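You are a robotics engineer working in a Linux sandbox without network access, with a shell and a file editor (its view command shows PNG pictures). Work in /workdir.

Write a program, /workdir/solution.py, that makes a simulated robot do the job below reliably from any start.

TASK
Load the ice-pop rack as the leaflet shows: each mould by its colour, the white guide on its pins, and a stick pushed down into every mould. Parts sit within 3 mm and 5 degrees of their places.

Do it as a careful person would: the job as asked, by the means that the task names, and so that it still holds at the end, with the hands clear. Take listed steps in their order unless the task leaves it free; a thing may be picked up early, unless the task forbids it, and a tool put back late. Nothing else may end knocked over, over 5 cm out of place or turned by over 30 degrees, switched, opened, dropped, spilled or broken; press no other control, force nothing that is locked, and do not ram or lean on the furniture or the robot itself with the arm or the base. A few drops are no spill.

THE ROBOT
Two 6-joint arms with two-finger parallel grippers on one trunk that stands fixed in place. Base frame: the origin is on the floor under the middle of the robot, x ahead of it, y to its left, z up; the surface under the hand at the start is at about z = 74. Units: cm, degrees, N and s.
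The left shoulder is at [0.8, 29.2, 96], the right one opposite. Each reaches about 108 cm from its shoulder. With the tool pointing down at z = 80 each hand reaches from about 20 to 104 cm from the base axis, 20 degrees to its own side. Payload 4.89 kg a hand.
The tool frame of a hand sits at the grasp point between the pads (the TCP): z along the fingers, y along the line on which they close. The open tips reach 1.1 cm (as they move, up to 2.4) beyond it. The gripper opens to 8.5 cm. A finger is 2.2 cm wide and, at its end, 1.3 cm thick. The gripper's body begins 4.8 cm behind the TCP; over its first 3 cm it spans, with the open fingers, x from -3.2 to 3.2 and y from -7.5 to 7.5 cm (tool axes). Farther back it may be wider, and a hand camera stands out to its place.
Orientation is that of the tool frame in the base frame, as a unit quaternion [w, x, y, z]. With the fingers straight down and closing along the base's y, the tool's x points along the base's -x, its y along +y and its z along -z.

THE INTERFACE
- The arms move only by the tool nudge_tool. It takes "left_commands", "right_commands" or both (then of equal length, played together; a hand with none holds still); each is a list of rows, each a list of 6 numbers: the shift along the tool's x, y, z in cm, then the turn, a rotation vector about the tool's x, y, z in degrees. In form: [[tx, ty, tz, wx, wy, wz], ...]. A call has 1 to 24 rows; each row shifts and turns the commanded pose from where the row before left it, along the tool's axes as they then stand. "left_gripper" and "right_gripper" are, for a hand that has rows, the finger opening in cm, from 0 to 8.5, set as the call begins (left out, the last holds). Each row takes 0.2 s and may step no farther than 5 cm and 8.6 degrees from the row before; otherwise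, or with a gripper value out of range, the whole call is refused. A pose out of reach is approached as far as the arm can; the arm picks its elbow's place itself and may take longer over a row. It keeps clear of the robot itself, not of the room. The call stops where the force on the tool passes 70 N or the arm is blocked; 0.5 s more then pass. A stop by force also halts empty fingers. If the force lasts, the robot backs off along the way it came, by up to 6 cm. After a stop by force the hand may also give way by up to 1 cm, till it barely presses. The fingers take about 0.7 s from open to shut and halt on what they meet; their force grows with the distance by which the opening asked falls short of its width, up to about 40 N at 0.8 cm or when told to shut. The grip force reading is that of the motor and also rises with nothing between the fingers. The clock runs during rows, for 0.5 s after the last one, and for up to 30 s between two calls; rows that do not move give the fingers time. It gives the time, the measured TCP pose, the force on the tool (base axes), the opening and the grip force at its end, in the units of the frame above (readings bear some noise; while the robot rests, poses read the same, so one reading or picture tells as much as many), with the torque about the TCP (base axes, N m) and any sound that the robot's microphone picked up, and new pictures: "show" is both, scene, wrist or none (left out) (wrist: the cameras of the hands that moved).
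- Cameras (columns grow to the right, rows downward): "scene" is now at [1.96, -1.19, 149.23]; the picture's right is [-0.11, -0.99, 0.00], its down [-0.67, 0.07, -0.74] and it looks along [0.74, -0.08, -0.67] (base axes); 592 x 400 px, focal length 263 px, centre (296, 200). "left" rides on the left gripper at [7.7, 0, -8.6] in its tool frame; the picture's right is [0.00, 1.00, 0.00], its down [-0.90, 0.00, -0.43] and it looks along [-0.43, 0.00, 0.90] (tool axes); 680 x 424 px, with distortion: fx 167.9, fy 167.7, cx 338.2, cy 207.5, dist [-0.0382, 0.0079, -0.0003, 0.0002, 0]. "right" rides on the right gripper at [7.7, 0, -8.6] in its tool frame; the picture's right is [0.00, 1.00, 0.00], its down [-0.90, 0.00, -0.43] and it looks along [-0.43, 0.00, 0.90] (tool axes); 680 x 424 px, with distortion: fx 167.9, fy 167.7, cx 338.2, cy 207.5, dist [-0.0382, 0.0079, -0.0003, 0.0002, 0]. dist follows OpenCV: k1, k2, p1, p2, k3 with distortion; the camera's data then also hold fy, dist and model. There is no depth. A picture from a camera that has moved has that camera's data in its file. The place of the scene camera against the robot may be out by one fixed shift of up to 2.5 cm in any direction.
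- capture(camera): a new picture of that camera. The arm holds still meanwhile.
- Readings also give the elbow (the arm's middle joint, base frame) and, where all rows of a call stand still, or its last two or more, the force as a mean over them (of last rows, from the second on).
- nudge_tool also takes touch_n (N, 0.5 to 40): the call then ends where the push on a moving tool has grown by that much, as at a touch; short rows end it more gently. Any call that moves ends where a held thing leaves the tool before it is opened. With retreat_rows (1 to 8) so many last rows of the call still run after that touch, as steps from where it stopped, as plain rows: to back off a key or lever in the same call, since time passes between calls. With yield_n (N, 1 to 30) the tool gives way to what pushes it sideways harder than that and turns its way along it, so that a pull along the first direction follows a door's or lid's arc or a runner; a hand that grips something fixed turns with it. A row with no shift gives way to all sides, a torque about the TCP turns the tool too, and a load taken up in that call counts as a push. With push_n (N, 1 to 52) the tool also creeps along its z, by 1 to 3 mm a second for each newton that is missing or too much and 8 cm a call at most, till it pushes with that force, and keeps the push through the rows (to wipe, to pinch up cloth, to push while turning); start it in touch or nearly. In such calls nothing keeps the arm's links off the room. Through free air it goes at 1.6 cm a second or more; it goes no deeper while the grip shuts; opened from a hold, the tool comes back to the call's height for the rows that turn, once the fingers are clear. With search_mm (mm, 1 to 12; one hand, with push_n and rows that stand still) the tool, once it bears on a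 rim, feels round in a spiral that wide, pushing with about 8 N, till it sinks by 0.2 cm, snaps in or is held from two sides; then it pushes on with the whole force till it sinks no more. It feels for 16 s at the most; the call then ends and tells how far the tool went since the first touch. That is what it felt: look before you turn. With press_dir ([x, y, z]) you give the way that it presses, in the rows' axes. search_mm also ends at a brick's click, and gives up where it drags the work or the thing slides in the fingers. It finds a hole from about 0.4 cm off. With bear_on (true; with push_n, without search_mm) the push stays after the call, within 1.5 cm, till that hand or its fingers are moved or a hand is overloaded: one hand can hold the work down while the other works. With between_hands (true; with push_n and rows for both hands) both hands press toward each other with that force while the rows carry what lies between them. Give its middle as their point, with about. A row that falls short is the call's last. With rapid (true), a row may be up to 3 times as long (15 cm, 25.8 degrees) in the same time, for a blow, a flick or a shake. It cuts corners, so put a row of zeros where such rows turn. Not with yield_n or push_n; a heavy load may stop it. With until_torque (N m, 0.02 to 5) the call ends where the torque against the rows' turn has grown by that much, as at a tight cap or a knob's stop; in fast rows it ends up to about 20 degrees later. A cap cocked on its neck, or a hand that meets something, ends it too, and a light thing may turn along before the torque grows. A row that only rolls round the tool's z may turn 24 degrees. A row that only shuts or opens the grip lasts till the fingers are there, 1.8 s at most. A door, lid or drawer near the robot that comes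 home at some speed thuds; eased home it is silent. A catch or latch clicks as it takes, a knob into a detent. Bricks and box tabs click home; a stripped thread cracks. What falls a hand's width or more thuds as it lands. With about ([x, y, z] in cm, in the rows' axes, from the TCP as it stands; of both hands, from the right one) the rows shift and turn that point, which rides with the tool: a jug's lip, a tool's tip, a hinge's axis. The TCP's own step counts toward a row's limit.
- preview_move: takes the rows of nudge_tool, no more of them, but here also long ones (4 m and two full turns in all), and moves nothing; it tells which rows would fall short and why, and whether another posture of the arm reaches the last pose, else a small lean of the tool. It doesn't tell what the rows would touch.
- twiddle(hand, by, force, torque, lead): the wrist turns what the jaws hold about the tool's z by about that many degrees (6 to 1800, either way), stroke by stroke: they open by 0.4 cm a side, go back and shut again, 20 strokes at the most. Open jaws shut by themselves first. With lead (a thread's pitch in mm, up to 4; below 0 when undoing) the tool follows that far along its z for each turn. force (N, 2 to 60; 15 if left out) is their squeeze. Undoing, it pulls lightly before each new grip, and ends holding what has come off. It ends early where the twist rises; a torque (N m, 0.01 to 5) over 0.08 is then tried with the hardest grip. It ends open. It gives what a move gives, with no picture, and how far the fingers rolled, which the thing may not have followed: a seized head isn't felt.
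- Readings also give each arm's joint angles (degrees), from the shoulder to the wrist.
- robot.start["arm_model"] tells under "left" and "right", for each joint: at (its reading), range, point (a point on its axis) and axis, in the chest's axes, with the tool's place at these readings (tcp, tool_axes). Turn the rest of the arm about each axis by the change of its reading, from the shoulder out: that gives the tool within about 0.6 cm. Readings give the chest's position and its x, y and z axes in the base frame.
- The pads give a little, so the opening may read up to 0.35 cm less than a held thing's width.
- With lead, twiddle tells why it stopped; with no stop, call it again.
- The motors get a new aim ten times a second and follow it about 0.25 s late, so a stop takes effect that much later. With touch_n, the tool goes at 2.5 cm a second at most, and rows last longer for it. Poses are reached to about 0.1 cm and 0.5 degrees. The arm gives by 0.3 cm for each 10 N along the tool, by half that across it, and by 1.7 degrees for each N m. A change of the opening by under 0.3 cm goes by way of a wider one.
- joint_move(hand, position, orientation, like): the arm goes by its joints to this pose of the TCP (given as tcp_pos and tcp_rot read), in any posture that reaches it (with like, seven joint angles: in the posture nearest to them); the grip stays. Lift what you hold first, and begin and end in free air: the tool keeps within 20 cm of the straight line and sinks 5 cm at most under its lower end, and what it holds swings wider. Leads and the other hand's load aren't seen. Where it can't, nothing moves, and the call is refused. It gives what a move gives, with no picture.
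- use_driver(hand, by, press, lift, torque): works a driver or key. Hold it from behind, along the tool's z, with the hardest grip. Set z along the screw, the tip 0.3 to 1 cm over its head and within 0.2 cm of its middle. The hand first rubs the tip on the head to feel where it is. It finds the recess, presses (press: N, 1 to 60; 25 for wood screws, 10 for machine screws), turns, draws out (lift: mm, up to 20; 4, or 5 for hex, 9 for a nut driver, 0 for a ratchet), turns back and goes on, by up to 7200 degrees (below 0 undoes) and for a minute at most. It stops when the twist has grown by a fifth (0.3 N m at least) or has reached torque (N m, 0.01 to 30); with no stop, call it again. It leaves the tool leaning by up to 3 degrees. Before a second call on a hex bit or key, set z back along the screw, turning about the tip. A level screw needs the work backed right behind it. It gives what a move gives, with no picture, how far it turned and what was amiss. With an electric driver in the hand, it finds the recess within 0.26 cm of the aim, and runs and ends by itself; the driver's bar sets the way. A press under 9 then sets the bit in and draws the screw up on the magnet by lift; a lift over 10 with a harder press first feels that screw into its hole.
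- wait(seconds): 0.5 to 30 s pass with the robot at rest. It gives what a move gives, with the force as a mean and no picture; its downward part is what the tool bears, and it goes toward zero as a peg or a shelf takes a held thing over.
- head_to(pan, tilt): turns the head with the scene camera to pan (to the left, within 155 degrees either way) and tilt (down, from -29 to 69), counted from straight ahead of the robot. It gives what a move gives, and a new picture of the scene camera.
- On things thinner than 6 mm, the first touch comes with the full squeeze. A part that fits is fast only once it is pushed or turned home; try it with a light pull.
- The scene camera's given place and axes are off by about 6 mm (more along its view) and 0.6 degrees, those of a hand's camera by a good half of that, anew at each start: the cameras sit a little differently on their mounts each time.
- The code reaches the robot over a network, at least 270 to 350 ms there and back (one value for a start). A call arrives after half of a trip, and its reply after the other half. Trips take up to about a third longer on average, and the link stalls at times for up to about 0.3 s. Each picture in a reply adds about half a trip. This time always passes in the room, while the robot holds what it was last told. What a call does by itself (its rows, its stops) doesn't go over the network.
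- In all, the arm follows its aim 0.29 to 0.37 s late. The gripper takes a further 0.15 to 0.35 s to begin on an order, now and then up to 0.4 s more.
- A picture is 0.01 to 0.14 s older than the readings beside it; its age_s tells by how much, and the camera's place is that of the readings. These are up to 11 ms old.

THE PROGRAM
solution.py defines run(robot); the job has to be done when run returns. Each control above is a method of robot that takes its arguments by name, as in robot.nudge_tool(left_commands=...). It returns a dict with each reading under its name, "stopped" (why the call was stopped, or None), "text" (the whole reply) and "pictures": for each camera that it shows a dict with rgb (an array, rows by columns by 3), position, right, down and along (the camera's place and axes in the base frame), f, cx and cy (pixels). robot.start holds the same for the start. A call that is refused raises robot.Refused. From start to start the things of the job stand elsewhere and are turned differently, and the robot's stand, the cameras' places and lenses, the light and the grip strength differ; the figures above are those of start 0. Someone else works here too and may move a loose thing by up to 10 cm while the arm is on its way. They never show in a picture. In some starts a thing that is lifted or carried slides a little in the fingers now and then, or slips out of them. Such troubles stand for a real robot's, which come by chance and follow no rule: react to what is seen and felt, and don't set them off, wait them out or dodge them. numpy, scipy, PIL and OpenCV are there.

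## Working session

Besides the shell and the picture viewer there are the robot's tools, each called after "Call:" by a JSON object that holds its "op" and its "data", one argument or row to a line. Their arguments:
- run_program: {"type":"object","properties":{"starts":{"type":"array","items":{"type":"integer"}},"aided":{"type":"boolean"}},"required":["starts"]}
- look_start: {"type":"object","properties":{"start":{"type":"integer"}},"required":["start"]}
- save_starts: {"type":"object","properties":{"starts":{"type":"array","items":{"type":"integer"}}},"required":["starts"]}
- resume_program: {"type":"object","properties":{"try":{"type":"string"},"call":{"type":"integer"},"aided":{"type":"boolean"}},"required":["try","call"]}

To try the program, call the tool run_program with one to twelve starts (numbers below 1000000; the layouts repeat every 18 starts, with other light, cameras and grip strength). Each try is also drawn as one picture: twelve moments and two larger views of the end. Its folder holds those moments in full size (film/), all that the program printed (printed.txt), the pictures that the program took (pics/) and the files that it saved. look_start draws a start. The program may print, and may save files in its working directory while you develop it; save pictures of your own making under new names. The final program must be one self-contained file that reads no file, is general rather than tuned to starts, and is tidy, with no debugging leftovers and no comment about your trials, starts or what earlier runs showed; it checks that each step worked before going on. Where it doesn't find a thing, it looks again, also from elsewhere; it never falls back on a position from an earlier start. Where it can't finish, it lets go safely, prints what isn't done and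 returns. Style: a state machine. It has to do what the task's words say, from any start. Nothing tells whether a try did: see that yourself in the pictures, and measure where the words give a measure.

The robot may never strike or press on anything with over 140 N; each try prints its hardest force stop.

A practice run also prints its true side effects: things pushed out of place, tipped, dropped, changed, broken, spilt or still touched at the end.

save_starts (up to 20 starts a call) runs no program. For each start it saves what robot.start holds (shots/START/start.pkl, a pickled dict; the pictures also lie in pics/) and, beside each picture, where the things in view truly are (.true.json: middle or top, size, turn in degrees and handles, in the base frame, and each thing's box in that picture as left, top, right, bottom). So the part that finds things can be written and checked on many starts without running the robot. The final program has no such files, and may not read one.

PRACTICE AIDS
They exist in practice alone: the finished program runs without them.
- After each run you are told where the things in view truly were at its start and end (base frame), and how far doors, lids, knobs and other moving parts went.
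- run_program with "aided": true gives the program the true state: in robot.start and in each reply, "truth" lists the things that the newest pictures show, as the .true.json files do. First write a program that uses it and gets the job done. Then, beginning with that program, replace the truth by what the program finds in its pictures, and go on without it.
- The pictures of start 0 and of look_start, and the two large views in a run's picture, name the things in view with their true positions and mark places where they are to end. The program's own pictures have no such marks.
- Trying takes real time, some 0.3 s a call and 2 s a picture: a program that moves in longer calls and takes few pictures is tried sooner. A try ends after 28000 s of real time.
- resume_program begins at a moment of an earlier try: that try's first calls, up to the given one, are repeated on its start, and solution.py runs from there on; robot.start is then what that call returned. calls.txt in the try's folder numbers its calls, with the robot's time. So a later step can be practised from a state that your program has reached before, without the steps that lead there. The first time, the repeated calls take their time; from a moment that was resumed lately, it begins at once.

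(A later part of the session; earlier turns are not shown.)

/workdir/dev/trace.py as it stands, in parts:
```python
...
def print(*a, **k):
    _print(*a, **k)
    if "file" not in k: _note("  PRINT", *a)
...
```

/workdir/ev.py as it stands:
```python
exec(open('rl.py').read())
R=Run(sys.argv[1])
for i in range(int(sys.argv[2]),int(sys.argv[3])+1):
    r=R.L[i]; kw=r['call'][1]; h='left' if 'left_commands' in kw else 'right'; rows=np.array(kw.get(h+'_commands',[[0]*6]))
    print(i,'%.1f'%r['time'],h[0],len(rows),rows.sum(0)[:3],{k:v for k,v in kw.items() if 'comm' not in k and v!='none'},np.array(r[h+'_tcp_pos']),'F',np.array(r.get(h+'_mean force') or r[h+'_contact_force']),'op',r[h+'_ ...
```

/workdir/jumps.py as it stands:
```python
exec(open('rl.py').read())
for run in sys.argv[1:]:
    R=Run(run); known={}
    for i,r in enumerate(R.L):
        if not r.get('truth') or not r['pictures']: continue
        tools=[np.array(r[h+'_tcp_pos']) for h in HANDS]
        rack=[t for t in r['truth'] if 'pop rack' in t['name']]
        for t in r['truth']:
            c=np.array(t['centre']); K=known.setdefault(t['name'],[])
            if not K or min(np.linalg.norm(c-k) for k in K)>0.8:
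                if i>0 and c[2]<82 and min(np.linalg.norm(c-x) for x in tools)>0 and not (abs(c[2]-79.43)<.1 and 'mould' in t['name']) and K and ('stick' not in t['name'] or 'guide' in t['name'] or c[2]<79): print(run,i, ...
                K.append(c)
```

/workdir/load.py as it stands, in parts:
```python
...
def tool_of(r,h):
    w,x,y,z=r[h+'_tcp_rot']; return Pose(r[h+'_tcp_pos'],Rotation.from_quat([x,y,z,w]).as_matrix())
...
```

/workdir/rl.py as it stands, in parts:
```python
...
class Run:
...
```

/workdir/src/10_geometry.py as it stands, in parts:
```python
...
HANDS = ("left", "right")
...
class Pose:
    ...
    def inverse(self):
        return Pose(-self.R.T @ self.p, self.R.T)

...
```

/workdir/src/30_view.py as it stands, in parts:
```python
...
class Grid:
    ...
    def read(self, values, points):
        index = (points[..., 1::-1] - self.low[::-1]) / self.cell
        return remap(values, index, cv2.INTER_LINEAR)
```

View /tmp/a.png

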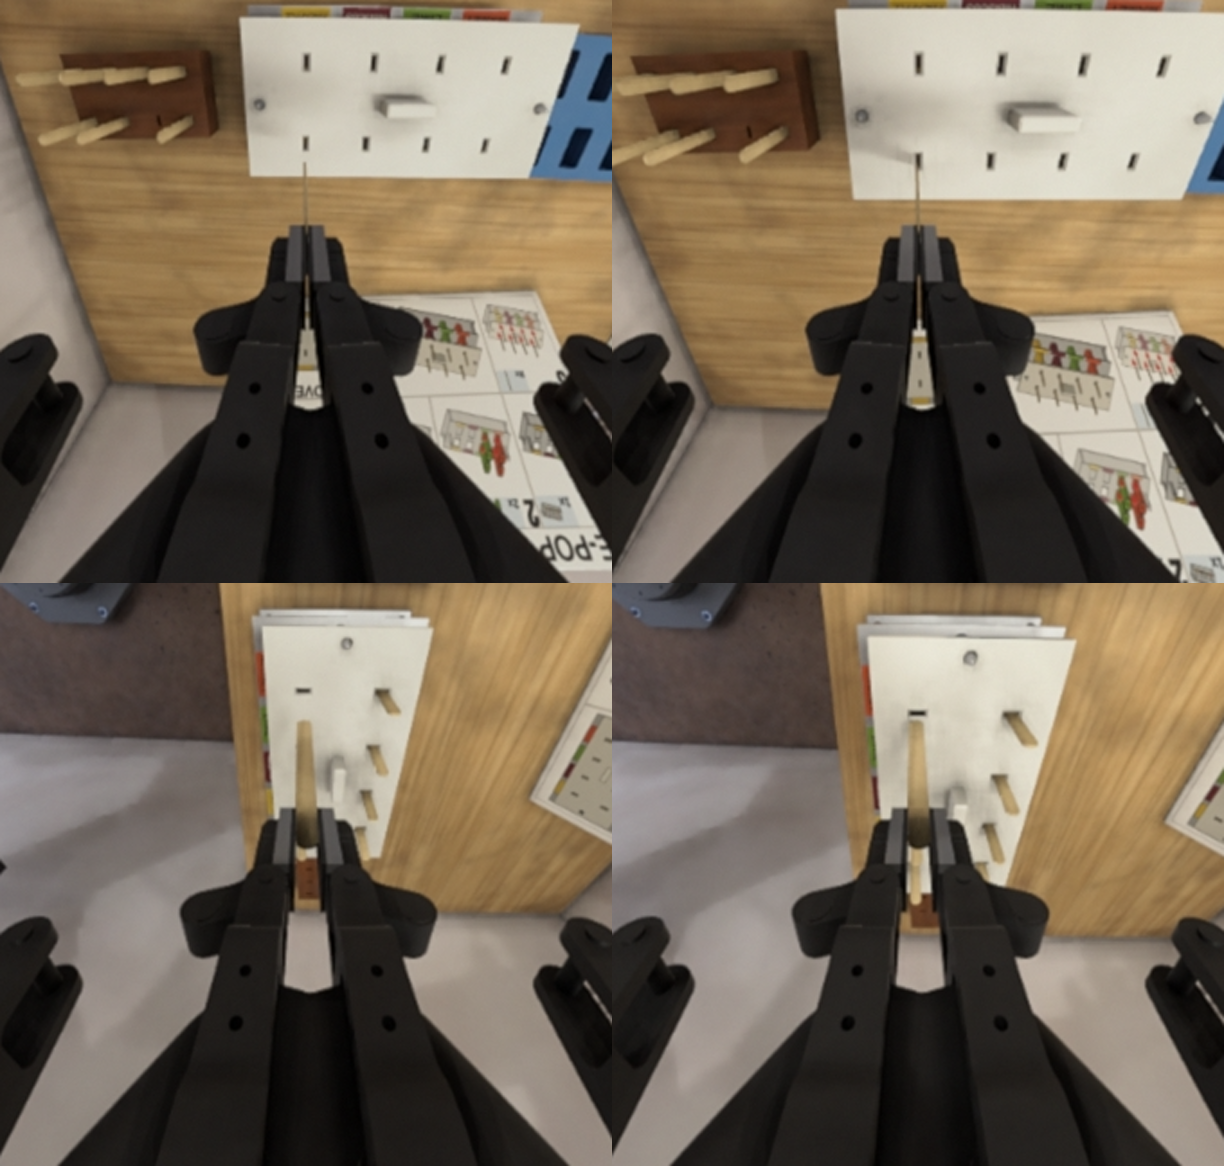

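Call:
{"op": "run_program", "data": {
  "starts": [2,3,4,5,6,8,12,13,14,15,16,17],
  "aided": true
}}

```text
start 2: the program ran to its end; ended at 928 s after 336 calls; force stops 0; side effects: none; picture: runs/012_start2/film.png
truly, at the start (base frame, cm): ice-pop rack middle [76.4, -18.7, 79.9], turned -91.0 degrees; mamey mould middle [83.5, 7.0, 79.2], turned -95.0 degrees; mamey mould middle [65.9, 13.2, 78.7], turned -29.0 degrees; lime mould middle [83.1, 1.8, 79.2], turned -95.0 degrees; lime mould middle [82.8, 26.3, 78.7], turned 107.0 degrees; hibiscus mould middle [83.9, 12.2, 79.2], turned -95.0 degrees; hibiscus mould middle [75.1, 2.4, 79.2], turned -95.0 degrees; pineapple mould middle [84.3, 17.3, 79.2], turned -95.0 degrees; pineapple mould middle [75.5, 7.6, 79.2], turned -95.0 degrees; slotted stick guide middle [96.8, -25.1, 75.7], turned -93.0 degrees; ice-pop stick middle [78.2, -36.4, 80.4], turned -85.0 degrees; ice-pop stick middle [83.2, -36.2, 80.4], turned -85.0 degrees; ice-pop stick middle [78.5, -40.0, 80.4], turned -85.0 degrees; ice-pop stick middle [83.5, -39.7, 80.4], turned -85.0 degrees; ice-pop stick middle [78.9, -43.5, 80.4], turned -85.0 degrees; ice-pop stick middle [83.9, -43.3, 80.4], turned -85.0 degrees
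truly, at the end (base frame, cm): ice-pop rack middle [76.4, -18.7, 79.9], turned -91.0 degrees; mamey mould middle [73.2, -10.3, 79.4], turned -91.0 degrees; mamey mould middle [80.0, -10.5, 79.4], turned -91.0 degrees; lime mould middle [79.9, -16.0, 79.4], turned -91.0 degrees; lime mould middle [73.0, -15.8, 79.4], turned 89.0 degrees; hibiscus mould middle [72.8, -21.4, 79.4], turned -91.0 degrees; hibiscus mould middle [79.6, -21.6, 79.4], turned -91.0 degrees; pineapple mould middle [72.8, -26.9, 79.4], turned -91.0 degrees; pineapple mould middle [79.7, -27.1, 79.4], turned -91.0 degrees; slotted stick guide middle [76.3, -18.6, 85.9], turned -91.0 degrees; ice-pop stick middle [79.9, -10.4, 83.7], turned -91.0 degrees; ice-pop stick middle [79.8, -16.0, 83.7], turned -91.0 degrees; ice-pop stick middle [79.6, -21.4, 83.7], turned -91.0 degrees; ice-pop stick middle [79.6, -26.9, 83.7], turned -91.0 degrees; ice-pop stick middle [72.9, -21.3, 83.7], turned -91.0 degrees; ice-pop stick middle [72.7, -26.8, 83.7], turned -91.0 degrees
The stick stopped 6.8 cm above its place.
The rack is loaded.

start 3: the program ran to its end; ended at 1041 s after 371 calls; force stops 0; side effects: none; picture: runs/012_start3/film.png
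truly, at the start (base frame, cm): ice-pop rack middle [82.9, -12.9, 79.9], turned -98.0 degrees; mamey mould middle [89.2, 12.9, 79.2], turned -90.0 degrees; mamey mould middle [71.7, 16.4, 78.7], turned -41.0 degrees; lime mould middle [89.2, 7.7, 79.2], turned -90.0 degrees; lime mould middle [80.8, 33.0, 78.7], turned 170.0 degrees; hibiscus mould middle [89.2, 18.1, 79.2], turned -90.0 degrees; hibiscus mould middle [72.5, 6.5, 78.7], turned -106.0 degrees; pineapple mould middle [89.2, 23.3, 79.2], turned -90.0 degrees; pineapple mould middle [81.2, 12.9, 79.2], turned -90.0 degrees; slotted stick guide middle [102.7, -2.1, 75.7], turned -93.0 degrees; ice-pop stick middle [79.5, -34.4, 80.4], turned -101.0 degrees; ice-pop stick middle [84.4, -35.6, 80.4], turned -101.0 degrees; ice-pop stick middle [78.8, -38.0, 80.4], turned -101.0 degrees; ice-pop stick middle [83.7, -39.1, 80.4], turned -101.0 degrees; ice-pop stick middle [78.2, -41.5, 80.4], turned -101.0 degrees; ice-pop stick middle [83.0, -42.7, 80.4], turned -101.0 degrees
truly, at the end (base frame, cm): ice-pop rack middle [82.9, -12.9, 79.9], turned -98.0 degrees; mamey mould middle [80.8, -4.2, 79.4], turned -98.0 degrees; mamey mould middle [87.5, -5.2, 79.4], turned -98.0 degrees; lime mould middle [79.9, -9.6, 79.4], turned -98.0 degrees; lime mould middle [86.6, -10.7, 79.4], turned 82.0 degrees; hibiscus mould middle [79.1, -15.1, 79.4], turned -98.0 degrees; hibiscus mould middle [86.0, -16.1, 79.4], turned 81.0 degrees; pineapple mould middle [78.4, -20.6, 79.4], turned -98.0 degrees; pineapple mould middle [85.0, -21.5, 79.4], turned -98.0 degrees; slotted stick guide middle [83.0, -12.9, 85.9], turned -98.0 degrees; ice-pop stick middle [85.9, -16.1, 83.7], turned -98.0 degrees; ice-pop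 stick middle [85.2, -21.5, 83.7], turned -98.0 degrees; ice-pop stick middle [86.6, -10.7, 83.7], turned -98.0 degrees; ice-pop stick middle [87.4, -5.2, 83.7], turned -98.0 degrees; ice-pop stick middle [79.3, -15.0, 83.7], turned 82.0 degrees; ice-pop stick middle [78.3, -20.6, 83.7], turned 82.0 degrees
The stick stopped 6.8 cm above its place.
The rack is loaded.

start 4: the program ran to its end; ended at 1033 s after 374 calls; force stops 0; side effects: none; picture: runs/012_start4/film.png
truly, at the start (base frame, cm): ice-pop rack middle [75.5, -13.2, 79.9], turned -89.0 degrees; mamey mould middle [83.9, 12.1, 79.2], turned -93.0 degrees; mamey mould middle [76.2, 17.7, 79.2], turned -93.0 degrees; lime mould middle [96.1, 9.2, 78.7], turned 28.0 degrees; lime mould middle [74.0, 33.2, 78.7], turned -161.0 degrees; hibiscus mould middle [84.2, 17.3, 79.2], turned -93.0 degrees; hibiscus mould middle [75.7, 7.3, 79.2], turned -93.0 degrees; pineapple mould middle [96.8, 18.2, 78.7], turned -43.0 degrees; pineapple mould middle [75.9, 12.5, 79.2], turned -93.0 degrees; slotted stick guide middle [95.1, -11.8, 75.7], turned 98.0 degrees; ice-pop stick middle [77.2, -37.3, 80.4], turned -60.0 degrees; ice-pop stick middle [81.7, -35.0, 80.4], turned -60.0 degrees; ice-pop stick middle [79.0, -40.4, 80.4], turned -60.0 degrees; ice-pop stick middle [83.5, -38.1, 80.4], turned -60.0 degrees; ice-pop stick middle [80.8, -43.6, 80.4], turned -60.0 degrees; ice-pop stick middle [85.3, -41.3, 80.4], turned -60.0 degrees
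truly, at the end (base frame, cm): ice-pop rack middle [75.5, -13.2, 79.9], turned -89.0 degrees; mamey mould middle [72.0, -5.0, 79.4], turned -88.0 degrees; mamey mould middle [78.7, -4.9, 79.4], turned -88.0 degrees; lime mould middle [72.0, -10.6, 79.4], turned 92.0 degrees; lime mould middle [78.9, -10.4, 79.4], turned 92.0 degrees; hibiscus mould middle [72.3, -16.1, 79.4], turned -88.0 degrees; hibiscus mould middle [78.9, -15.9, 79.4], turned -89.0 degrees; pineapple mould middle [72.4, -21.6, 79.4], turned -89.0 degrees; pineapple mould middle [79.2, -21.3, 79.4], turned -89.0 degrees; slotted stick guide middle [75.6, -13.2, 85.9], turned 91.0 degrees; ice-pop stick middle [78.9, -10.4, 83.7], turned 92.0 degrees; ice-pop stick middle [79.0, -15.9, 83.7], turned 92.0 degrees; ice-pop stick middle [78.8, -4.9, 83.7], turned 92.0 degrees; ice-pop stick middle [79.2, -21.3, 83.7], turned 92.0 degrees; ice-pop stick middle [72.3, -16.0, 83.7], turned 92.0 degrees; ice-pop stick middle [72.4, -21.5, 83.7], turned -88.0 degrees
The lime mould stopped 5.2 cm above its place.
The stick stopped 6.8 cm above its place.
The stick stopped 6.8 cm above its place.
The stick stopped 6.8 cm above its place.
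The stick stopped 6.8 cm above its place.
The stick stopped 6.8 cm above its place.
The stick stopped 6.8 cm above its place.
The stick stopped 6.8 cm above its place.
The stick stopped 6.8 cm above its place.
The rack is loaded.

start 5: the program ran to its end; ended at 936 s after 336 calls; force stops 0; side effects: none; picture: runs/012_start5/film.png
truly, at the start (base frame, cm): ice-pop rack middle [70.8, -11.9, 79.9], turned -94.0 degrees; mamey mould middle [80.0, 11.7, 79.2], turned -96.0 degrees; mamey mould middle [72.6, 17.6, 79.2], turned -96.0 degrees; lime mould middle [79.5, 6.5, 79.2], turned -96.0 degrees; lime mould middle [73.3, 27.8, 78.7], turned 170.0 degrees; hibiscus mould middle [80.5, 16.8, 79.2], turned -96.0 degrees; hibiscus mould middle [71.5, 7.3, 79.2], turned -96.0 degrees; pineapple mould middle [88.8, 22.5, 78.7], turned -96.0 degrees; pineapple mould middle [64.5, 11.2, 78.7], turned -38.0 degrees; slotted stick guide middle [89.1, -12.0, 75.7], turned -89.0 degrees; ice-pop stick middle [77.9, -29.3, 80.4], turned -91.0 degrees; ice-pop stick middle [82.9, -29.6, 80.4], turned -91.0 degrees; ice-pop stick middle [77.8, -32.9, 80.4], turned -91.0 degrees; ice-pop stick middle [82.8, -33.2, 80.4], turned -91.0 degrees; ice-pop stick middle [77.8, -36.5, 80.4], turned -91.0 degrees; ice-pop stick middle [82.8, -36.8, 80.4], turned -91.0 degrees
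truly, at the end (base frame, cm): ice-pop rack middle [70.9, -11.9, 79.9], turned -94.0 degrees; mamey mould middle [68.1, -3.4, 79.4], turned -93.0 degrees; lime mould middle [67.6, -9.0, 79.4], turned -93.0 degrees; hibiscus mould middle [67.3, -14.5, 79.4], turned -94.0 degrees; pineapple mould middle [67.0, -20.0, 79.4], turned -93.0 degrees; slotted stick guide middle [70.9, -11.9, 85.9], turned -94.0 degrees; ice-pop stick middle [67.3, -14.4, 83.7], turned -94.0 degrees; ice-pop stick middle [66.9, -19.9, 83.7], turned -93.0 degrees; ice-pop stick middle [74.5, -9.4, 83.7], turned -93.0 degrees; ice-pop stick middle [74.0, -14.9, 83.7], turned -93.0 degrees; ice-pop stick middle [73.8, -20.3, 83.7], turned -93.0 degrees; ice-pop stick middle [74.8, -3.9, 83.7], turned -94.0 degrees; ice-pop stick middle [68.1, -3.5, 83.7], turned 86.0 degrees; ice-pop stick middle [67.7, -8.9, 83.7], turned -94.0 degrees; guide cap middle [69.2, 46.0, 75.4], turned -90.0 degrees; cross handle middle [66.7, 60.0, 74.9], turned -90.0 degrees
The rack is loaded.

start 6: the program ran to its end; ended at 931 s after 335 calls; force stops 0; side effects: none; picture: runs/012_start6/film.png
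truly, at the start (base frame, cm): ice-pop rack middle [71.1, -17.5, 79.9], turned -83.0 degrees; mamey mould middle [79.2, 7.9, 79.2], turned -90.0 degrees; mamey mould middle [63.6, 16.2, 78.7], turned -169.0 degrees; lime mould middle [79.2, 2.7, 79.2], turned -90.0 degrees; lime mould middle [77.3, 25.7, 78.7], turned 103.0 degrees; hibiscus mould middle [79.2, 13.1, 79.2], turned -90.0 degrees; hibiscus mould middle [71.2, 2.7, 79.2], turned -90.0 degrees; pineapple mould middle [79.2, 18.3, 79.2], turned -90.0 degrees; pineapple mould middle [62.4, 5.9, 78.7], turned -57.0 degrees; slotted stick guide middle [93.1, -14.3, 75.7], turned -88.0 degrees; ice-pop stick middle [77.0, -38.5, 80.4], turned -80.0 degrees; ice-pop stick middle [82.0, -37.8, 80.4], turned -80.0 degrees; ice-pop stick middle [77.7, -42.0, 80.4], turned -80.0 degrees; ice-pop stick middle [82.6, -41.4, 80.4], turned -80.0 degrees; ice-pop stick middle [78.3, -45.6, 80.4], turned -80.0 degrees; ice-pop stick middle [83.3, -44.9, 80.4], turned -80.0 degrees
truly, at the end (base frame, cm): ice-pop rack middle [71.1, -17.5, 79.9], turned -83.0 degrees; mamey mould middle [73.5, -8.9, 79.4], turned -83.0 degrees; mamey mould middle [66.8, -9.7, 79.4], turned 97.0 degrees; lime mould middle [74.1, -14.5, 79.4], turned -83.0 degrees; lime mould middle [67.4, -15.1, 79.4], turned 97.0 degrees; hibiscus mould middle [68.1, -20.7, 79.4], turned -83.0 degrees; hibiscus mould middle [74.7, -19.8, 79.4], turned -83.0 degrees; pineapple mould middle [68.6, -26.1, 79.4], turned -83.0 degrees; pineapple mould middle [75.4, -25.3, 79.4], turned -84.0 degrees; slotted stick guide middle [71.1, -17.5, 85.9], turned -83.0 degrees; ice-pop stick middle [73.5, -8.9, 83.7], turned -83.0 degrees; ice-pop stick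 middle [74.2, -14.3, 83.7], turned -83.0 degrees; ice-pop stick middle [74.8, -19.8, 83.7], turned -83.0 degrees; ice-pop stick middle [75.3, -25.3, 83.7], turned -83.0 degrees; ice-pop stick middle [68.0, -20.5, 83.7], turned 97.0 degrees; ice-pop stick middle [68.7, -26.0, 83.7], turned -83.0 degrees
The pineapple mould stopped 5.2 cm above its place.
The rack is loaded.

start 8: the program ran to its end; ended at 936 s after 335 calls; force stops 0; side effects: none; picture: runs/012_start8/film.png
truly, at the start (base frame, cm): ice-pop rack middle [71.7, -20.8, 79.9], turned -90.0 degrees; mamey mould middle [79.2, 2.9, 79.2], turned -90.0 degrees; mamey mould middle [71.2, 8.1, 79.2], turned -90.0 degrees; lime mould middle [90.7, -4.5, 78.7], turned -138.0 degrees; lime mould middle [63.3, 15.0, 78.7], turned -7.0 degrees; hibiscus mould middle [79.2, 8.1, 79.2], turned -90.0 degrees; hibiscus mould middle [71.2, -2.3, 79.2], turned -90.0 degrees; pineapple mould middle [79.6, 24.4, 78.7], turned -126.0 degrees; pineapple mould middle [71.2, 2.9, 79.2], turned -90.0 degrees; slotted stick guide middle [90.0, -22.0, 75.7], turned -90.0 degrees; ice-pop stick middle [73.5, -39.8, 80.4], turned -80.0 degrees; ice-pop stick middle [78.5, -39.2, 80.4], turned -80.0 degrees; ice-pop stick middle [74.1, -43.4, 80.4], turned -80.0 degrees; ice-pop stick middle [79.1, -42.7, 80.4], turned -80.0 degrees; ice-pop stick middle [74.8, -46.9, 80.4], turned -80.0 degrees; ice-pop stick middle [79.7, -46.3, 80.4], turned -80.0 degrees
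truly, at the end (base frame, cm): ice-pop rack middle [71.7, -20.8, 79.9], turned -90.0 degrees; mamey mould middle [68.4, -12.5, 79.4], turned -90.0 degrees; mamey mould middle [75.1, -12.5, 79.4], turned -90.0 degrees; lime mould middle [68.3, -18.0, 79.4], turned -91.0 degrees; lime mould middle [75.1, -18.0, 79.4], turned -89.0 degrees; hibiscus mould middle [75.1, -23.5, 79.4], turned -90.0 degrees; hibiscus mould middle [68.2, -23.6, 79.4], turned -90.0 degrees; pineapple mould middle [68.2, -29.1, 79.4], turned 90.0 degrees; pineapple mould middle [75.1, -29.1, 79.4], turned -90.0 degrees; slotted stick guide middle [71.6, -20.9, 85.9], turned -90.0 degrees; ice-pop stick middle [68.2, -23.6, 83.7], turned -90.0 degrees; ice-pop stick middle [68.3, -29.0, 83.7], turned -90.0 degrees; ice-pop stick middle [75.1, -12.6, 83.7], turned -90.0 degrees; ice-pop stick middle [75.1, -18.1, 83.7], turned -90.0 degrees; ice-pop stick middle [75.1, -23.6, 83.7], turned -90.0 degrees; ice-pop stick middle [75.0, -29.0, 83.7], turned -90.0 degrees
The rack is loaded.

start 12: the program ran to its end; ended at 262 s after 86 calls; force stops 0; side effects: none; picture: runs/012_start12/film.png
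truly, at the start (base frame, cm): ice-pop rack middle [67.5, -26.2, 79.9], turned -89.0 degrees; mamey mould middle [74.2, -2.1, 79.2], turned -90.0 degrees; mamey mould middle [57.1, 1.7, 78.7], turned 19.0 degrees; lime mould middle [74.2, -7.3, 79.2], turned -90.0 degrees; lime mould middle [57.6, 9.6, 78.7], turned 123.0 degrees; hibiscus mould middle [74.2, 3.1, 79.2], turned -90.0 degrees; hibiscus mould middle [57.6, -7.4, 78.7], turned -70.0 degrees; pineapple mould middle [80.0, 16.2, 78.7], turned 17.0 degrees; pineapple mould middle [66.2, -2.1, 79.2], turned -90.0 degrees; slotted stick guide middle [85.0, -27.0, 75.7], turned -90.0 degrees; ice-pop stick middle [61.3, -48.0, 80.4], turned -100.0 degrees; ice-pop stick middle [66.2, -49.2, 80.4], turned -100.0 degrees; ice-pop stick middle [60.7, -51.6, 80.4], turned -100.0 degrees; ice-pop stick middle [65.6, -52.7, 80.4], turned -100.0 degrees; ice-pop stick middle [60.0, -55.1, 80.4], turned -100.0 degrees; ice-pop stick middle [64.9, -56.3, 80.4], turned -100.0 degrees
truly, at the end (base frame, cm): ice-pop rack middle [67.5, -26.2, 79.9], turned -89.0 degrees; mamey mould middle [70.8, -17.8, 79.4], turned -88.0 degrees; mamey mould middle [63.9, -17.9, 79.4], turned -89.0 degrees; lime mould middle [70.8, -23.4, 79.4], turned -88.0 degrees; lime mould middle [62.8, 5.0, 78.3], turned 153.0 degrees; hibiscus mould middle [74.2, 3.1, 79.2], turned -90.0 degrees; hibiscus mould middle [57.6, -7.4, 78.7], turned -70.0 degrees; pineapple mould middle [80.0, 16.2, 78.7], turned 17.0 degrees; pineapple mould middle [66.2, -2.1, 79.2], turned -90.0 degrees; slotted stick guide middle [85.0, -27.0, 75.7], turned -90.0 degrees; ice-pop stick middle [61.3, -48.0, 80.4], turned -100.0 degrees; ice-pop stick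 middle [66.2, -49.2, 80.4], turned -100.0 degrees; ice-pop stick middle [60.7, -51.6, 80.4], turned -100.0 degrees; ice-pop stick middle [65.6, -52.7, 80.4], turned -100.0 degrees; ice-pop stick middle [60.0, -55.1, 80.4], turned -100.0 degrees; ice-pop stick middle [64.9, -56.3, 80.4], turned -100.0 degrees
The lime mould left the fingers.
The lime mould wasn't found again.
Not in the rack: lime mould, pineapple mould, hibiscus mould, pineapple mould, hibiscus mould, guide, stick, stick, stick, stick, stick, stick, stick, stick

start 13: the program ran to its end; ended at 1025 s after 386 calls; force stops 0; side effects: none; picture: runs/012_start13/film.png
truly, at the start (base frame, cm): ice-pop rack middle [66.3, -21.1, 79.9], turned -96.0 degrees; mamey mould middle [76.1, 2.7, 79.2], turned -91.0 degrees; mamey mould middle [68.2, 8.0, 79.2], turned -91.0 degrees; lime mould middle [76.0, -2.5, 79.2], turned -91.0 degrees; lime mould middle [63.5, 24.8, 78.7], turned -117.0 degrees; hibiscus mould middle [76.2, 7.9, 79.2], turned -91.0 degrees; hibiscus mould middle [57.8, -2.6, 78.7], turned -80.0 degrees; pineapple mould middle [84.1, 19.7, 78.7], turned 95.0 degrees; pineapple mould middle [68.1, 2.8, 79.2], turned -91.0 degrees; slotted stick guide middle [86.8, -26.4, 75.7], turned -95.0 degrees; ice-pop stick middle [62.9, -45.4, 80.4], turned -73.0 degrees; ice-pop stick middle [67.8, -44.2, 80.4], turned -73.0 degrees; ice-pop stick middle [64.0, -48.9, 80.4], turned -73.0 degrees; ice-pop stick middle [68.9, -47.6, 80.4], turned -73.0 degrees; ice-pop stick middle [65.1, -52.3, 80.4], turned -73.0 degrees; ice-pop stick middle [69.9, -51.0, 80.4], turned -73.0 degrees
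truly, at the end (base frame, cm): ice-pop rack middle [66.3, -21.0, 79.9], turned -96.0 degrees; mamey mould middle [63.7, -12.6, 79.4], turned -96.0 degrees; mamey mould middle [70.6, -13.2, 79.4], turned -96.0 degrees; lime mould middle [70.0, -18.6, 79.4], turned -96.0 degrees; lime mould middle [63.2, -18.0, 79.4], turned -96.0 degrees; hibiscus mould middle [69.4, -24.1, 79.4], turned -96.0 degrees; hibiscus mould middle [62.6, -23.4, 79.4], turned -96.0 degrees; pineapple mould middle [62.0, -29.0, 79.4], turned 84.0 degrees; pineapple mould middle [68.9, -29.6, 79.4], turned -95.0 degrees; slotted stick guide middle [66.3, -21.0, 85.9], turned -96.0 degrees; ice-pop stick middle [70.5, -13.1, 83.7], turned 84.0 degrees; ice-pop stick middle [69.9, -18.6, 83.7], turned 85.0 degrees; ice-pop stick middle [69.4, -24.0, 83.7], turned 84.0 degrees; ice-pop stick middle [68.8, -29.5, 83.7], turned 85.0 degrees; ice-pop stick middle [62.6, -23.4, 83.7], turned 85.0 degrees; ice-pop stick middle [62.1, -28.8, 83.7], turned 85.0 degrees
The stick stopped 6.8 cm above its place.
The stick stopped 6.8 cm above its place.
The stick stopped 6.8 cm above its place.
The stick stopped 6.8 cm above its place.
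The stick stopped 6.8 cm above its place.
The stick stopped 6.8 cm above its place.
The rack is loaded.

start 14: the program ran to its end; ended at 691 s after 257 calls; force stops 0; side effects: pop lid is still touched; picture: runs/012_start14/film.png
truly, at the start (base frame, cm): ice-pop rack middle [86.4, -17.5, 79.9], turned -94.0 degrees; mamey mould middle [95.4, 6.6, 79.2], turned -94.0 degrees; mamey mould middle [87.8, 12.4, 79.2], turned -94.0 degrees; lime mould middle [95.0, 1.5, 79.2], turned -94.0 degrees; lime mould middle [78.2, 17.8, 78.7], turned -102.0 degrees; hibiscus mould middle [95.7, 11.8, 79.2], turned -94.0 degrees; hibiscus mould middle [87.0, 2.1, 79.2], turned -94.0 degrees; pineapple mould middle [86.4, 27.1, 78.7], turned -116.0 degrees; pineapple mould middle [78.0, 11.7, 78.7], turned -134.0 degrees; slotted stick guide middle [105.0, -18.1, 75.7], turned -87.0 degrees; ice-pop stick middle [82.8, -41.9, 80.4], turned -53.0 degrees; ice-pop stick middle [86.9, -39.1, 80.4], turned -53.0 degrees; ice-pop stick middle [84.9, -44.8, 80.4], turned -53.0 degrees; ice-pop stick middle [89.1, -42.0, 80.4], turned -53.0 degrees; ice-pop stick middle [87.1, -47.6, 80.4], turned -53.0 degrees; ice-pop stick middle [91.2, -44.8, 80.4], turned -53.0 degrees
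truly, at the end (base frame, cm): ice-pop rack middle [86.4, -17.5, 79.9], turned -94.0 degrees; mamey mould middle [90.4, -9.4, 79.4], turned -94.0 degrees; mamey mould middle [83.6, -9.1, 79.4], turned -94.0 degrees; lime mould middle [83.2, -14.5, 79.4], turned -94.0 degrees; lime mould middle [89.9, -15.0, 79.4], turned -94.0 degrees; hibiscus mould middle [82.7, -20.0, 79.4], turned -94.0 degrees; hibiscus mould middle [89.5, -20.5, 79.4], turned -94.0 degrees; pineapple mould middle [82.5, -25.4, 79.4], turned -94.0 degrees; pineapple mould middle [89.2, -26.0, 79.4], turned -95.0 degrees; slotted stick guide middle [36.7, -29.8, 105.8], turned 94.0 degrees; ice-pop stick middle [82.8, -41.9, 80.4], turned -53.0 degrees; ice-pop stick middle [86.9, -39.1, 80.4], turned -53.0 degrees; ice-pop stick middle [84.9, -44.8, 80.4], turned -53.0 degrees; ice-pop stick middle [89.1, -42.0, 80.4], turned -53.0 degrees; ice-pop stick middle [87.1, -47.6, 80.4], turned -53.0 degrees; ice-pop stick middle [91.2, -44.8, 80.4], turned -53.0 degrees
The guide stopped 1.6 cm above its place.
The guide stopped 1.6 cm above its place.
The guide stopped 1.6 cm above its place.
The guide stopped 1.6 cm above its place.
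The guide stopped 1.6 cm above its place.
The guide stopped 1.6 cm above its place.
The guide stopped 1.6 cm above its place.
The guide stopped 1.6 cm above its place.
The guide stopped 1.5 cm above its place.
The guide stopped 1.6 cm above its place.
Not in the rack: guide, stick, stick, stick, stick, stick, stick, stick, stick

start 15: the program ran to its end; ended at 1026 s after 395 calls; force stops 0; side effects: none; picture: runs/012_start15/film.png
truly, at the start (base frame, cm): ice-pop rack middle [73.0, -13.6, 79.9], turned -93.0 degrees; mamey mould middle [83.6, 10.4, 79.2], turned -97.0 degrees; mamey mould middle [62.8, 19.2, 78.7], turned 167.0 degrees; lime mould middle [83.0, 5.3, 79.2], turned -97.0 degrees; lime mould middle [68.1, 33.1, 78.7], turned -43.0 degrees; hibiscus mould middle [84.3, 15.6, 79.2], turned -97.0 degrees; hibiscus mould middle [75.1, 6.2, 79.2], turned -97.0 degrees; pineapple mould middle [76.5, 34.7, 78.7], turned -124.0 degrees; pineapple mould middle [66.7, 8.8, 78.7], turned -29.0 degrees; slotted stick guide middle [91.4, -15.4, 75.7], turned 84.0 degrees; ice-pop stick middle [63.9, -35.5, 80.4], turned -82.0 degrees; ice-pop stick middle [68.9, -35.0, 80.4], turned -82.0 degrees; ice-pop stick middle [64.4, -39.1, 80.4], turned -82.0 degrees; ice-pop stick middle [69.4, -38.6, 80.4], turned -82.0 degrees; ice-pop stick middle [64.9, -42.6, 80.4], turned -82.0 degrees; ice-pop stick middle [69.9, -42.1, 80.4], turned -82.0 degrees
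truly, at the end (base frame, cm): ice-pop rack middle [73.0, -13.6, 79.9], turned -93.0 degrees; mamey mould middle [76.9, -5.6, 79.4], turned -93.0 degrees; mamey mould middle [70.2, -5.1, 79.4], turned 87.0 degrees; lime mould middle [69.8, -10.8, 79.4], turned -94.0 degrees; lime mould middle [76.6, -11.0, 79.4], turned -93.0 degrees; hibiscus mould middle [69.4, -16.2, 79.4], turned -93.0 degrees; hibiscus mould middle [76.3, -16.6, 79.4], turned -93.0 degrees; pineapple mould middle [69.2, -21.7, 79.4], turned 87.0 degrees; pineapple mould middle [76.0, -22.1, 79.4], turned -93.0 degrees; slotted stick guide middle [73.1, -13.6, 85.9], turned 87.0 degrees; ice-pop stick middle [76.4, -16.6, 83.7], turned -93.0 degrees; ice-pop stick middle [76.1, -22.0, 83.7], turned -93.0 degrees; ice-pop stick middle [76.9, -5.6, 83.7], turned 87.0 degrees; ice-pop stick middle [76.6, -11.0, 83.7], turned -93.0 degrees; ice-pop stick middle [69.5, -16.1, 83.7], turned 87.0 degrees; ice-pop stick middle [69.2, -21.6, 83.7], turned 87.0 degrees
The stick stopped 6.8 cm above its place.
The stick stopped 6.8 cm above its place.
The stick stopped 6.8 cm above its place.
The stick stopped 6.8 cm above its place.
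The rack is loaded.

start 16: the program ran to its end; ended at 933 s after 353 calls; force stops 0; side effects: none; picture: runs/012_start16/film.png
truly, at the start (base frame, cm): ice-pop rack middle [76.5, -12.2, 79.9], turned -88.0 degrees; mamey mould middle [84.9, 12.4, 79.2], turned -90.0 degrees; mamey mould middle [77.0, 17.6, 79.2], turned -90.0 degrees; lime mould middle [84.9, 7.2, 79.2], turned -90.0 degrees; lime mould middle [80.1, 31.4, 78.7], turned -139.0 degrees; hibiscus mould middle [85.0, 17.6, 79.2], turned -90.0 degrees; hibiscus mould middle [68.3, 8.2, 78.7], turned -161.0 degrees; pineapple mould middle [94.8, 20.5, 78.7], turned -12.0 degrees; pineapple mould middle [69.0, 15.0, 78.7], turned 89.0 degrees; slotted stick guide middle [95.0, -12.0, 75.7], turned -90.0 degrees; ice-pop stick middle [79.7, -29.4, 80.4], turned -89.0 degrees; ice-pop stick middle [84.7, -29.6, 80.4], turned -89.0 degrees; ice-pop stick middle [79.8, -33.0, 80.4], turned -89.0 degrees; ice-pop stick middle [84.8, -33.2, 80.4], turned -89.0 degrees; ice-pop stick middle [79.9, -36.6, 80.4], turned -89.0 degrees; ice-pop stick middle [84.9, -36.8, 80.4], turned -89.0 degrees
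truly, at the end (base frame, cm): ice-pop rack middle [76.5, -12.2, 79.9], turned -88.0 degrees; mamey mould middle [72.8, -4.0, 79.4], turned -87.0 degrees; mamey mould middle [79.5, -3.8, 79.4], turned -88.0 degrees; lime mould middle [79.8, -9.3, 79.4], turned -87.0 degrees; lime mould middle [72.9, -9.5, 79.4], turned 92.0 degrees; hibiscus mould middle [73.3, -15.0, 79.4], turned -88.0 degrees; hibiscus mould middle [80.0, -14.8, 79.4], turned 92.0 degrees; pineapple mould middle [73.5, -20.6, 79.4], turned 93.0 degrees; pineapple mould middle [80.2, -20.3, 79.4], turned 92.0 degrees; slotted stick guide middle [76.5, -12.2, 85.9], turned -88.0 degrees; ice-pop stick middle [73.3, -15.0, 83.7], turned -88.0 degrees; ice-pop stick middle [73.4, -20.6, 83.7], turned -87.0 degrees; ice-pop stick middle [79.6, -3.7, 83.7], turned -87.0 degrees; ice-pop stick middle [80.2, -20.2, 83.7], turned -88.0 degrees; ice-pop stick middle [79.7, -9.2, 83.7], turned -87.0 degrees; ice-pop stick middle [79.9, -14.7, 83.7], turned -87.0 degrees
The rack is loaded.

start 17: the program ran to its end; ended at 661 s after 249 calls; force stops 0; side effects: pop lid is still touched; picture: runs/012_start17/film.png
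truly, at the start (base frame, cm): ice-pop rack middle [77.3, -12.6, 79.9], turned -95.0 degrees; mamey mould middle [86.9, 12.4, 79.2], turned -89.0 degrees; mamey mould middle [78.8, 17.4, 79.2], turned -89.0 degrees; lime mould middle [87.0, 7.2, 79.2], turned -89.0 degrees; lime mould middle [70.1, 24.3, 78.7], turned -54.0 degrees; hibiscus mould middle [86.8, 17.6, 79.2], turned -89.0 degrees; hibiscus mould middle [68.7, 6.2, 78.7], turned 139.0 degrees; pineapple mould middle [94.6, 31.9, 78.7], turned 130.0 degrees; pineapple mould middle [78.9, 12.2, 79.2], turned -89.0 degrees; slotted stick guide middle [95.0, -13.7, 75.7], turned -92.0 degrees; ice-pop stick middle [77.8, -31.1, 80.4], turned -85.0 degrees; ice-pop stick middle [82.8, -30.9, 80.4], turned -85.0 degrees; ice-pop stick middle [78.1, -34.7, 80.4], turned -85.0 degrees; ice-pop stick middle [83.1, -34.4, 80.4], turned -85.0 degrees; ice-pop stick middle [78.4, -38.2, 80.4], turned -85.0 degrees; ice-pop stick middle [83.4, -38.0, 80.4], turned -85.0 degrees
truly, at the end (base frame, cm): ice-pop rack middle [77.3, -12.6, 79.9], turned -95.0 degrees; mamey mould middle [74.6, -4.1, 79.4], turned -95.0 degrees; mamey mould middle [81.5, -4.7, 79.4], turned -95.0 degrees; lime mould middle [74.1, -9.5, 79.4], turned -95.0 degrees; lime mould middle [80.9, -10.2, 79.4], turned -95.0 degrees; hibiscus mould middle [73.7, -15.1, 79.4], turned -95.0 degrees; hibiscus mould middle [80.5, -15.6, 79.4], turned 85.0 degrees; pineapple mould middle [73.2, -20.6, 79.4], turned 84.0 degrees; pineapple mould middle [80.0, -21.1, 79.4], turned -95.0 degrees; slotted stick guide middle [36.1, -29.9, 106.1], turned 90.0 degrees; ice-pop stick middle [77.8, -31.1, 80.4], turned -85.0 degrees; ice-pop stick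 middle [82.8, -30.9, 80.4], turned -85.0 degrees; ice-pop stick middle [78.1, -34.7, 80.4], turned -85.0 degrees; ice-pop stick middle [83.1, -34.4, 80.4], turned -85.0 degrees; ice-pop stick middle [78.4, -38.2, 80.4], turned -85.0 degrees; ice-pop stick middle [83.4, -38.0, 80.4], turned -85.0 degrees
The guide stopped 1.7 cm above its place.
The guide stopped 1.8 cm above its place.
The guide stopped 1.6 cm above its place.
The guide stopped 1.8 cm above its place.
The guide stopped 1.8 cm above its place.
The guide stopped 1.8 cm above its place.
The guide stopped 1.6 cm above its place.
The guide stopped 1.8 cm above its place.
The guide stopped 1.8 cm above its place.
The guide stopped 1.8 cm above its place.
Not in the rack: guide, stick, stick, stick, stick, stick, stick, stick, stick
```

```bash
cd /workdir; python3 jumps.py 012_start{2,3,4,5,6,8,12,13,14,15,16,17}; python3 ev.py 012_start12 77 82; for s in 14 17; do grep -A14 "CHOOSE -> APPROACH.*guide.*final True" runs/012_start$s/trace.txt | cut -c1-200; done
```

```text
012_start3 27 slotted stick guide [102.   -4.   76.8] 0 nearest old 2.3
012_start3 33 slotted stick guide [101.9  -3.9  75.7] 0 nearest old 1.1
012_start12 83 lime mould [62.8  5.  78.3] 89 nearest old 7.0
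012_start14 158 pineapple mould [78.1 -0.1 79.9] 0 nearest old 11.9
012_start14 164 pineapple mould [78.4  0.2 78.7] 0 nearest old 1.3
012_start16 155 pineapple mould [73.9 30.  79.7] 1 nearest old 12.5
012_start16 161 pineapple mould [74.  30.2 78.7] 0 nearest old 1.0
77 231.8 r 4 [0. 0. 0.] {'right_gripper': 0.0} [57.67  9.64 83.51] F [ 0.17  0.04 -0.01] op 2.33 20.6  []
78 234.3 r 8 [ 0.   0.  -1.2] {} [57.75  9.61 84.64] F [ 0.34  0.15 -1.02] op 2.33 20.9  []
79 237.3 r 13 [  0.02   0.   -12.29] {} [57.71  9.57 97.  ] F [-0.27  0.11  0.4 ] op 0.02 16.8 stopped in row 12 (right hand): the held thing left the tool; the comm []
80 239.0 r 4 [0. 0. 0.] {} [57.71  9.57 96.99] F [-0.16  0.1   0.05] op 0.02 17.1  []
81 240.4 r 2 [0. 0. 0.] {} [57.71  9.57 96.99] F [ 0.38 -0.16 -0.12] op 0.02 16.9  []
82 244.6 r 16 [ 32.3  -30.61 -11.07] {} [ 35.94 -30.   108.03] F [-0.3 -0.2  0.6] op 0.02 17.2  []
[183 508] CHOOSE -> APPROACH cpu 0.4 guide at [105.03 -18.09  74.  ] right w4.0 tilt -35 yaw 176 cost 11.1 final True goal [ 0.  -0.  10.2]
[185 518]   track guide True 0.92/88 d[ 0.06  0.08  0.   -0.    0.    0.09] err [-0.05  0.07  0.  ] lean 0.0/0 dyaw -0.3
[186 520]   track guide True 0.74/89 d[-0.06 -0.    0.   -0.   -0.   -0.01] err [-0.05  0.01  0.  ] lean 0.0/0 dyaw -0.4
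[186 520] APPROACH -> GRASP cpu 0.3 
[192 535] GRASP -> CARRY cpu 0.0 
[193 538] CARRY -> INSERT cpu 0.1 
[193 538]   track_held guide False 0.14/73 d[ 0.15 -0.09  0.04  0.99  0.29  0.4 ] 0.32/73 d[ 0.18  0.02  0.2  -1.09  0.99  0.56] err [-0.04  0.03 -0.08] lean 0.4/1 dyaw -6.6 local [-1.88 -0.    3.5 ]
[193 538]   track rack None 0.00/0 d[0. 0. 0. 0. 0. 0.] err [-0.08  0.05 -0.  ] lean 0.0/0 dyaw -0.4
[195 543]   track_held guide False 0.10/73 d[ 0.   -0.13  0.02  1.57  0.01  0.02] 0.28/71 d[ 0.11 -0.29  0.03  2.23  0.01  0.96] err [-0.04  0.01  0.01] lean 0.1/0 dyaw -6.3 local [-1.88 -0.    3.5 ]
[195 543]   track rack None 0.00/0 d[0. 0. 0. 0. 0. 0.] err [-0.08  0.05 -0.  ] lean 0.0/0 dyaw -0.4
[199 553]   press True 11.79->11.76 [-0.   0.2  4.5] [-0.6  0.1  8.1]
[199 553]   PRINT The guide stopped 1.6 cm above its place.
[201 556]   track_held guide False 0.16/73 d[ 0.03  0.23  0.03 -3.44 -0.36  0.62] 0.30/69 d[ 0.07 -0.24  0.14  2.69 -0.22  0.57] err [-0.07  0.   -0.08] lean 0.2/0 dyaw -6.3 local [-1.88 -0.    3.5 ]
[201 556]   track rack None 0.00/0 d[0. 0. 0. 0. 0. 0.] err [-0.08  0.05 -0.  ] lean 0.0/0 dyaw -0.4
[205 567]   press True 11.78->11.76 [-0.1 -0.1  4.4] [-0.4 -0.2  6.8]
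[175 499] CHOOSE -> APPROACH cpu 0.3 guide at [ 94.99 -13.81  74.  ] right w4.0 tilt -10 yaw 178 cost 2.7 final True goal [-0.  -0.  10.2]
[178 513]   track guide True 0.88/114 d[ 0.04  0.13  0.    0.   -0.   -0.01] err [-0.14 -0.07  0.  ] lean 0.0/0 dyaw 0.0
[179 515]   track guide True 0.65/101 d[ 0.13 -0.01  0.    0.    0.    0.12] err [-0.12  0.06  0.  ] lean 0.0/0 dyaw 0.2
[179 515] APPROACH -> GRASP cpu 0.2 
[185 531] GRASP -> CARRY cpu 0.0 
[187 539] CARRY -> INSERT cpu 0.2 
[187 539]   track_held guide True 0.90/79 d[ 0.02 -0.13  0.13 -0.15 -0.03 -0.02] err [-0.01 -0.01  0.2 ] lean 0.4/0 dyaw 0.1 local [-0.27 -0.02  3.34]
[187 539]   track rack True 0.94/17 d[-0.49  0.09  0.    0.    0.    0.07] err [-0.13 -0.52 -0.  ] lean 0.0/0 dyaw -0.0
[189 542]   track_held guide True 0.89/79 d[ 0.   -0.01 -0.03 -0.02 -0.02  0.09] err [-0.04 -0.01  0.15] lean 0.1/0 dyaw 0.1 local [-0.26 -0.02  3.37]
[189 542]   track rack True 0.72/18 d[-0.47  0.03  0.    0.    0.   -0.45] err [-0.2  -0.98 -0.  ] lean 0.0/0 dyaw -0.5
[193 551]   press True 11.96->11.95 [-0.4  0.   4.2] [-0.7 -0.6  6.9]
[193 551]   PRINT The guide stopped 1.7 cm above its place.
[195 554]   track_held guide True 0.96/79 d[-0.02  0.04  0.01 -0.04 -0.07 -0.05] err [ 0.01 -0.02  0.1 ] lean 0.2/0 dyaw -0.4 local [-0.3  -0.    3.36]
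[195 554]   track rack True 0.76/25 d[-0.19 -0.02 -0.   -0.   -0.    0.13] err [-0.2  -1.17 -0.  ] lean 0.0/0 dyaw -0.3
[198 561]   press True 11.96->11.96 [-1.3 -1.1  5.1]
```

```bash
cd /workdir && for s in 4 13 15; do echo == $s; python3 - <<E
import re
L=open('runs/012_start$s/trace.txt').read().splitlines()
seen=set()
for i,l in enumerate(L):
    if 'stick stopped' in l:
        j=max(k for k in range(i) if 'CHOOSE -> APP' in L[k])
        if j in seen: continue
        seen.add(j); e=next(k for k in range(i,len(L)) if 'RELEASE -> ' in L[k])
        print(L[j][:150]); print('   ',[x for x in L[j:e] if 'track stick' in x][-1][60:]); T=[x for x in L[j:e] if 'track_held' in x]; print('   ',T[1][:120]); print('   ',T[-1][:120], 'tries',len(T)-1); print('   ',[x for x in L[j:e] if 'track rack' in x][1][:130])
E
done
```

```text
== 4
[293 841] CHOOSE -> APPROACH cpu 0.3 stick at [ 87.17 -44.77  74.7 ] right w1.0 tilt 25 yaw -60 cost 8.0 final True goal [2.75 3.4  4.  ]
       -0.    0.04] err [  7.94 -23.25  -3.3 ] lean 0.0/1 dyaw 27.6
    [304 873]   track_held stick None err [-0.05  5.89  7.76] lean 0.3/1 dyaw -0.6 local [ 4.35  0.   11.02]
    [345 950]   track_held stick None err [-0.21  5.89  7.72] lean 0.2/1 dyaw -0.6 local [ 4.35  0.   11.02] tries 9
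    [304 873]   track rack True 0.65/91 d[ 0.15 -0.03  0.   -0.   -0.    0.38] err [ 0.11  0.2  -0.  ] lean 0.0/0 dyaw 0.6
== 13
[180 508] CHOOSE -> APPROACH cpu 0.5 stick at [ 68.72 -47.53  74.7 ] right w0.2 tilt -0 yaw -163 cost 0.0 final True goal [-8.25 -3.4   4.  ]
       -0.    0.01] err [-0.2   0.16 -0.  ] lean 0.0/1 dyaw -0.0
    [193 544]   track_held stick None err [ 0.07 -0.    0.02] lean 0.2/0 dyaw -1.0 local [-0.02  0.   11.9 ]
    [199 554]   track_held stick None err [ 0.1  -0.01  0.05] lean 0.2/0 dyaw -1.0 local [-0.02  0.   11.9 ] tries 2
    [193 544]   track rack True 0.69/124 d[ 0.11 -0.02  0.   -0.   -0.   -0.04] err [ 0.04  0.31 -0.  ] lean 0.0/0 dyaw 0.2
[339 920] CHOOSE -> APPROACH cpu 0.2 stick at [ 66.06 -55.73  74.7 ] right w1.0 tilt 15 yaw -73 cost 6.5 final True goal [8.25 3.4  4.  ]
        0.    0.01] err [ -2.77 -26.23  -3.3 ] lean 0.0/0 dyaw 21.8
    [351 951]   track_held stick None err [-6.82  0.79  7.79] lean 0.1/0 dyaw 0.4 local [ 2.78 -0.   11.65]
    [377 997]   track_held stick None err [-6.74  0.82  7.75] lean 0.1/0 dyaw -0.0 local [ 2.78 -0.   11.65] tries 6
    [351 951]   track rack True 0.88/74 d[ 0.04  0.02  0.   -0.   -0.   -0.13] err [-0.06  0.17 -0.  ] lean 0.0/0 dyaw 0.0
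== 15
[221 609] CHOOSE -> APPROACH cpu 1.0 stick at [ 69.36 -38.59  74.7 ] right w0.2 tilt -10 yaw 8 cost 4.7 final True goal [ 2.75 -3.4   4.  ]
       -0.   -0.02] err [-0.1   0.07  0.  ] lean 0.0/1 dyaw -0.6
    [232 637]   track_held stick None err [-0.11  0.04  0.  ] lean 0.2/0 dyaw -0.2 local [-1.63  0.   11.79]
    [237 646]   track_held stick None err [-0.1  -0.05  0.03] lean 0.2/0 dyaw -0.2 local [-1.63  0.   11.79] tries 2
    [232 637]   track rack True 0.77/113 d[-0.05 -0.02  0.   -0.    0.    0.05] err [ 0.06 -0.16 -0.  ] lean 0.0/0 dyaw -0.1
[323 860] CHOOSE -> APPROACH cpu 0.3 stick at [ 70.39 -45.9   74.7 ] right w1.0 tilt 25 yaw -82 cost 8.0 final True goal [2.75 3.4  4.  ]
       -0.    0.01] err [  1.2 -24.2  -3.3] lean 0.0/0 dyaw 11.2
    [335 892]   track_held stick None err [0.27 5.65 7.77] lean 0.2/1 dyaw 0.4 local [ 4.52  0.   11.1 ]
    [352 922]   track_held stick None err [0.44 5.89 7.74] lean 0.3/1 dyaw -0.1 local [ 4.52  0.   11.1 ] tries 4
    [335 892]   track rack True 0.68/95 d[ 0.11  0.    0.   -0.   -0.   -0.1 ] err [ 0.05  0.21 -0.  ] lean 0.0/0 dyaw -0.1
```

```bash
cd /workdir && cat > slides.py <<'E'
exec(open('rl.py').read())
for run in sys.argv[1:]:
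    R=Run(run); ref=None
    for i,r in enumerate(R.L):
        kw=r['call'][1]
        for h in HANDS:
            if kw.get(h+'_gripper')==0.0:
                t=tool_of(r,h); T=[x for x in R.L[i-1].get('truth') or [] if x['name'].split()[-1] in('mould','guide','stick')]
                x=min(T,key=lambda x:np.linalg.norm(np.array(x['centre'])[:2]-t.p[:2]),default=None)
                ref=x and np.linalg.norm(np.array(x['centre'])[:2]-t.p[:2])<2.5 and (h,x['name'],t.inverse()(x['centre']),i,x['tilt'])
            elif kw.get(h+'_gripper'): ref=None
        if ref and r['pictures'] and r.get('truth'):
            t=tool_of(r,ref[0]); T=[x for x in r['truth'] if x['name']==ref[1]]
            if T:
                x=min(T,key=lambda x:np.linalg.norm(t.inverse()(x['centre'])-ref[2])); d=t.inverse()(x['centre'])-ref[2]
                if 0.27<np.linalg.norm(d[[0,2]])<3 or (x['tilt']>2 and np.linalg.norm(d)<3): print(run,ref[3],i,ref[1],'d',d,'tilt',ref[4],x['tilt']); ref=None
E
python3 slides.py 011_start{0,1,7,9,10,11} 012_start{2,3,4,5,6,8,12,13,14,15,16,17}
```

```text
011_start1 152 155 pineapple mould d [-0.22  0.14 -0.46] tilt 0 1
011_start9 55 58 lime mould d [ 0.02 -0.71  0.32] tilt 14 0
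011_start9 73 76 lime mould d [ 0.05  0.11 -0.67] tilt 0 0
011_start9 173 176 pineapple mould d [ 0.23 -0.04  2.35] tilt 0 1
011_start11 104 107 hibiscus mould d [0.03 0.09 1.69] tilt 0 0
012_start3 115 119 hibiscus mould d [-0.06 -0.07 -0.38] tilt 0 0
012_start4 136 141 hibiscus mould d [ 0.01 -0.08  0.31] tilt 0 0
012_start4 207 210 ice-pop stick d [0.05 0.21 0.3 ] tilt 1 1
012_start17 56 59 lime mould d [-0.13  0.12 -0.59] tilt 0 1
012_start17 80 83 lime mould d [-0.03  0.12 -0.48] tilt 0 0
```

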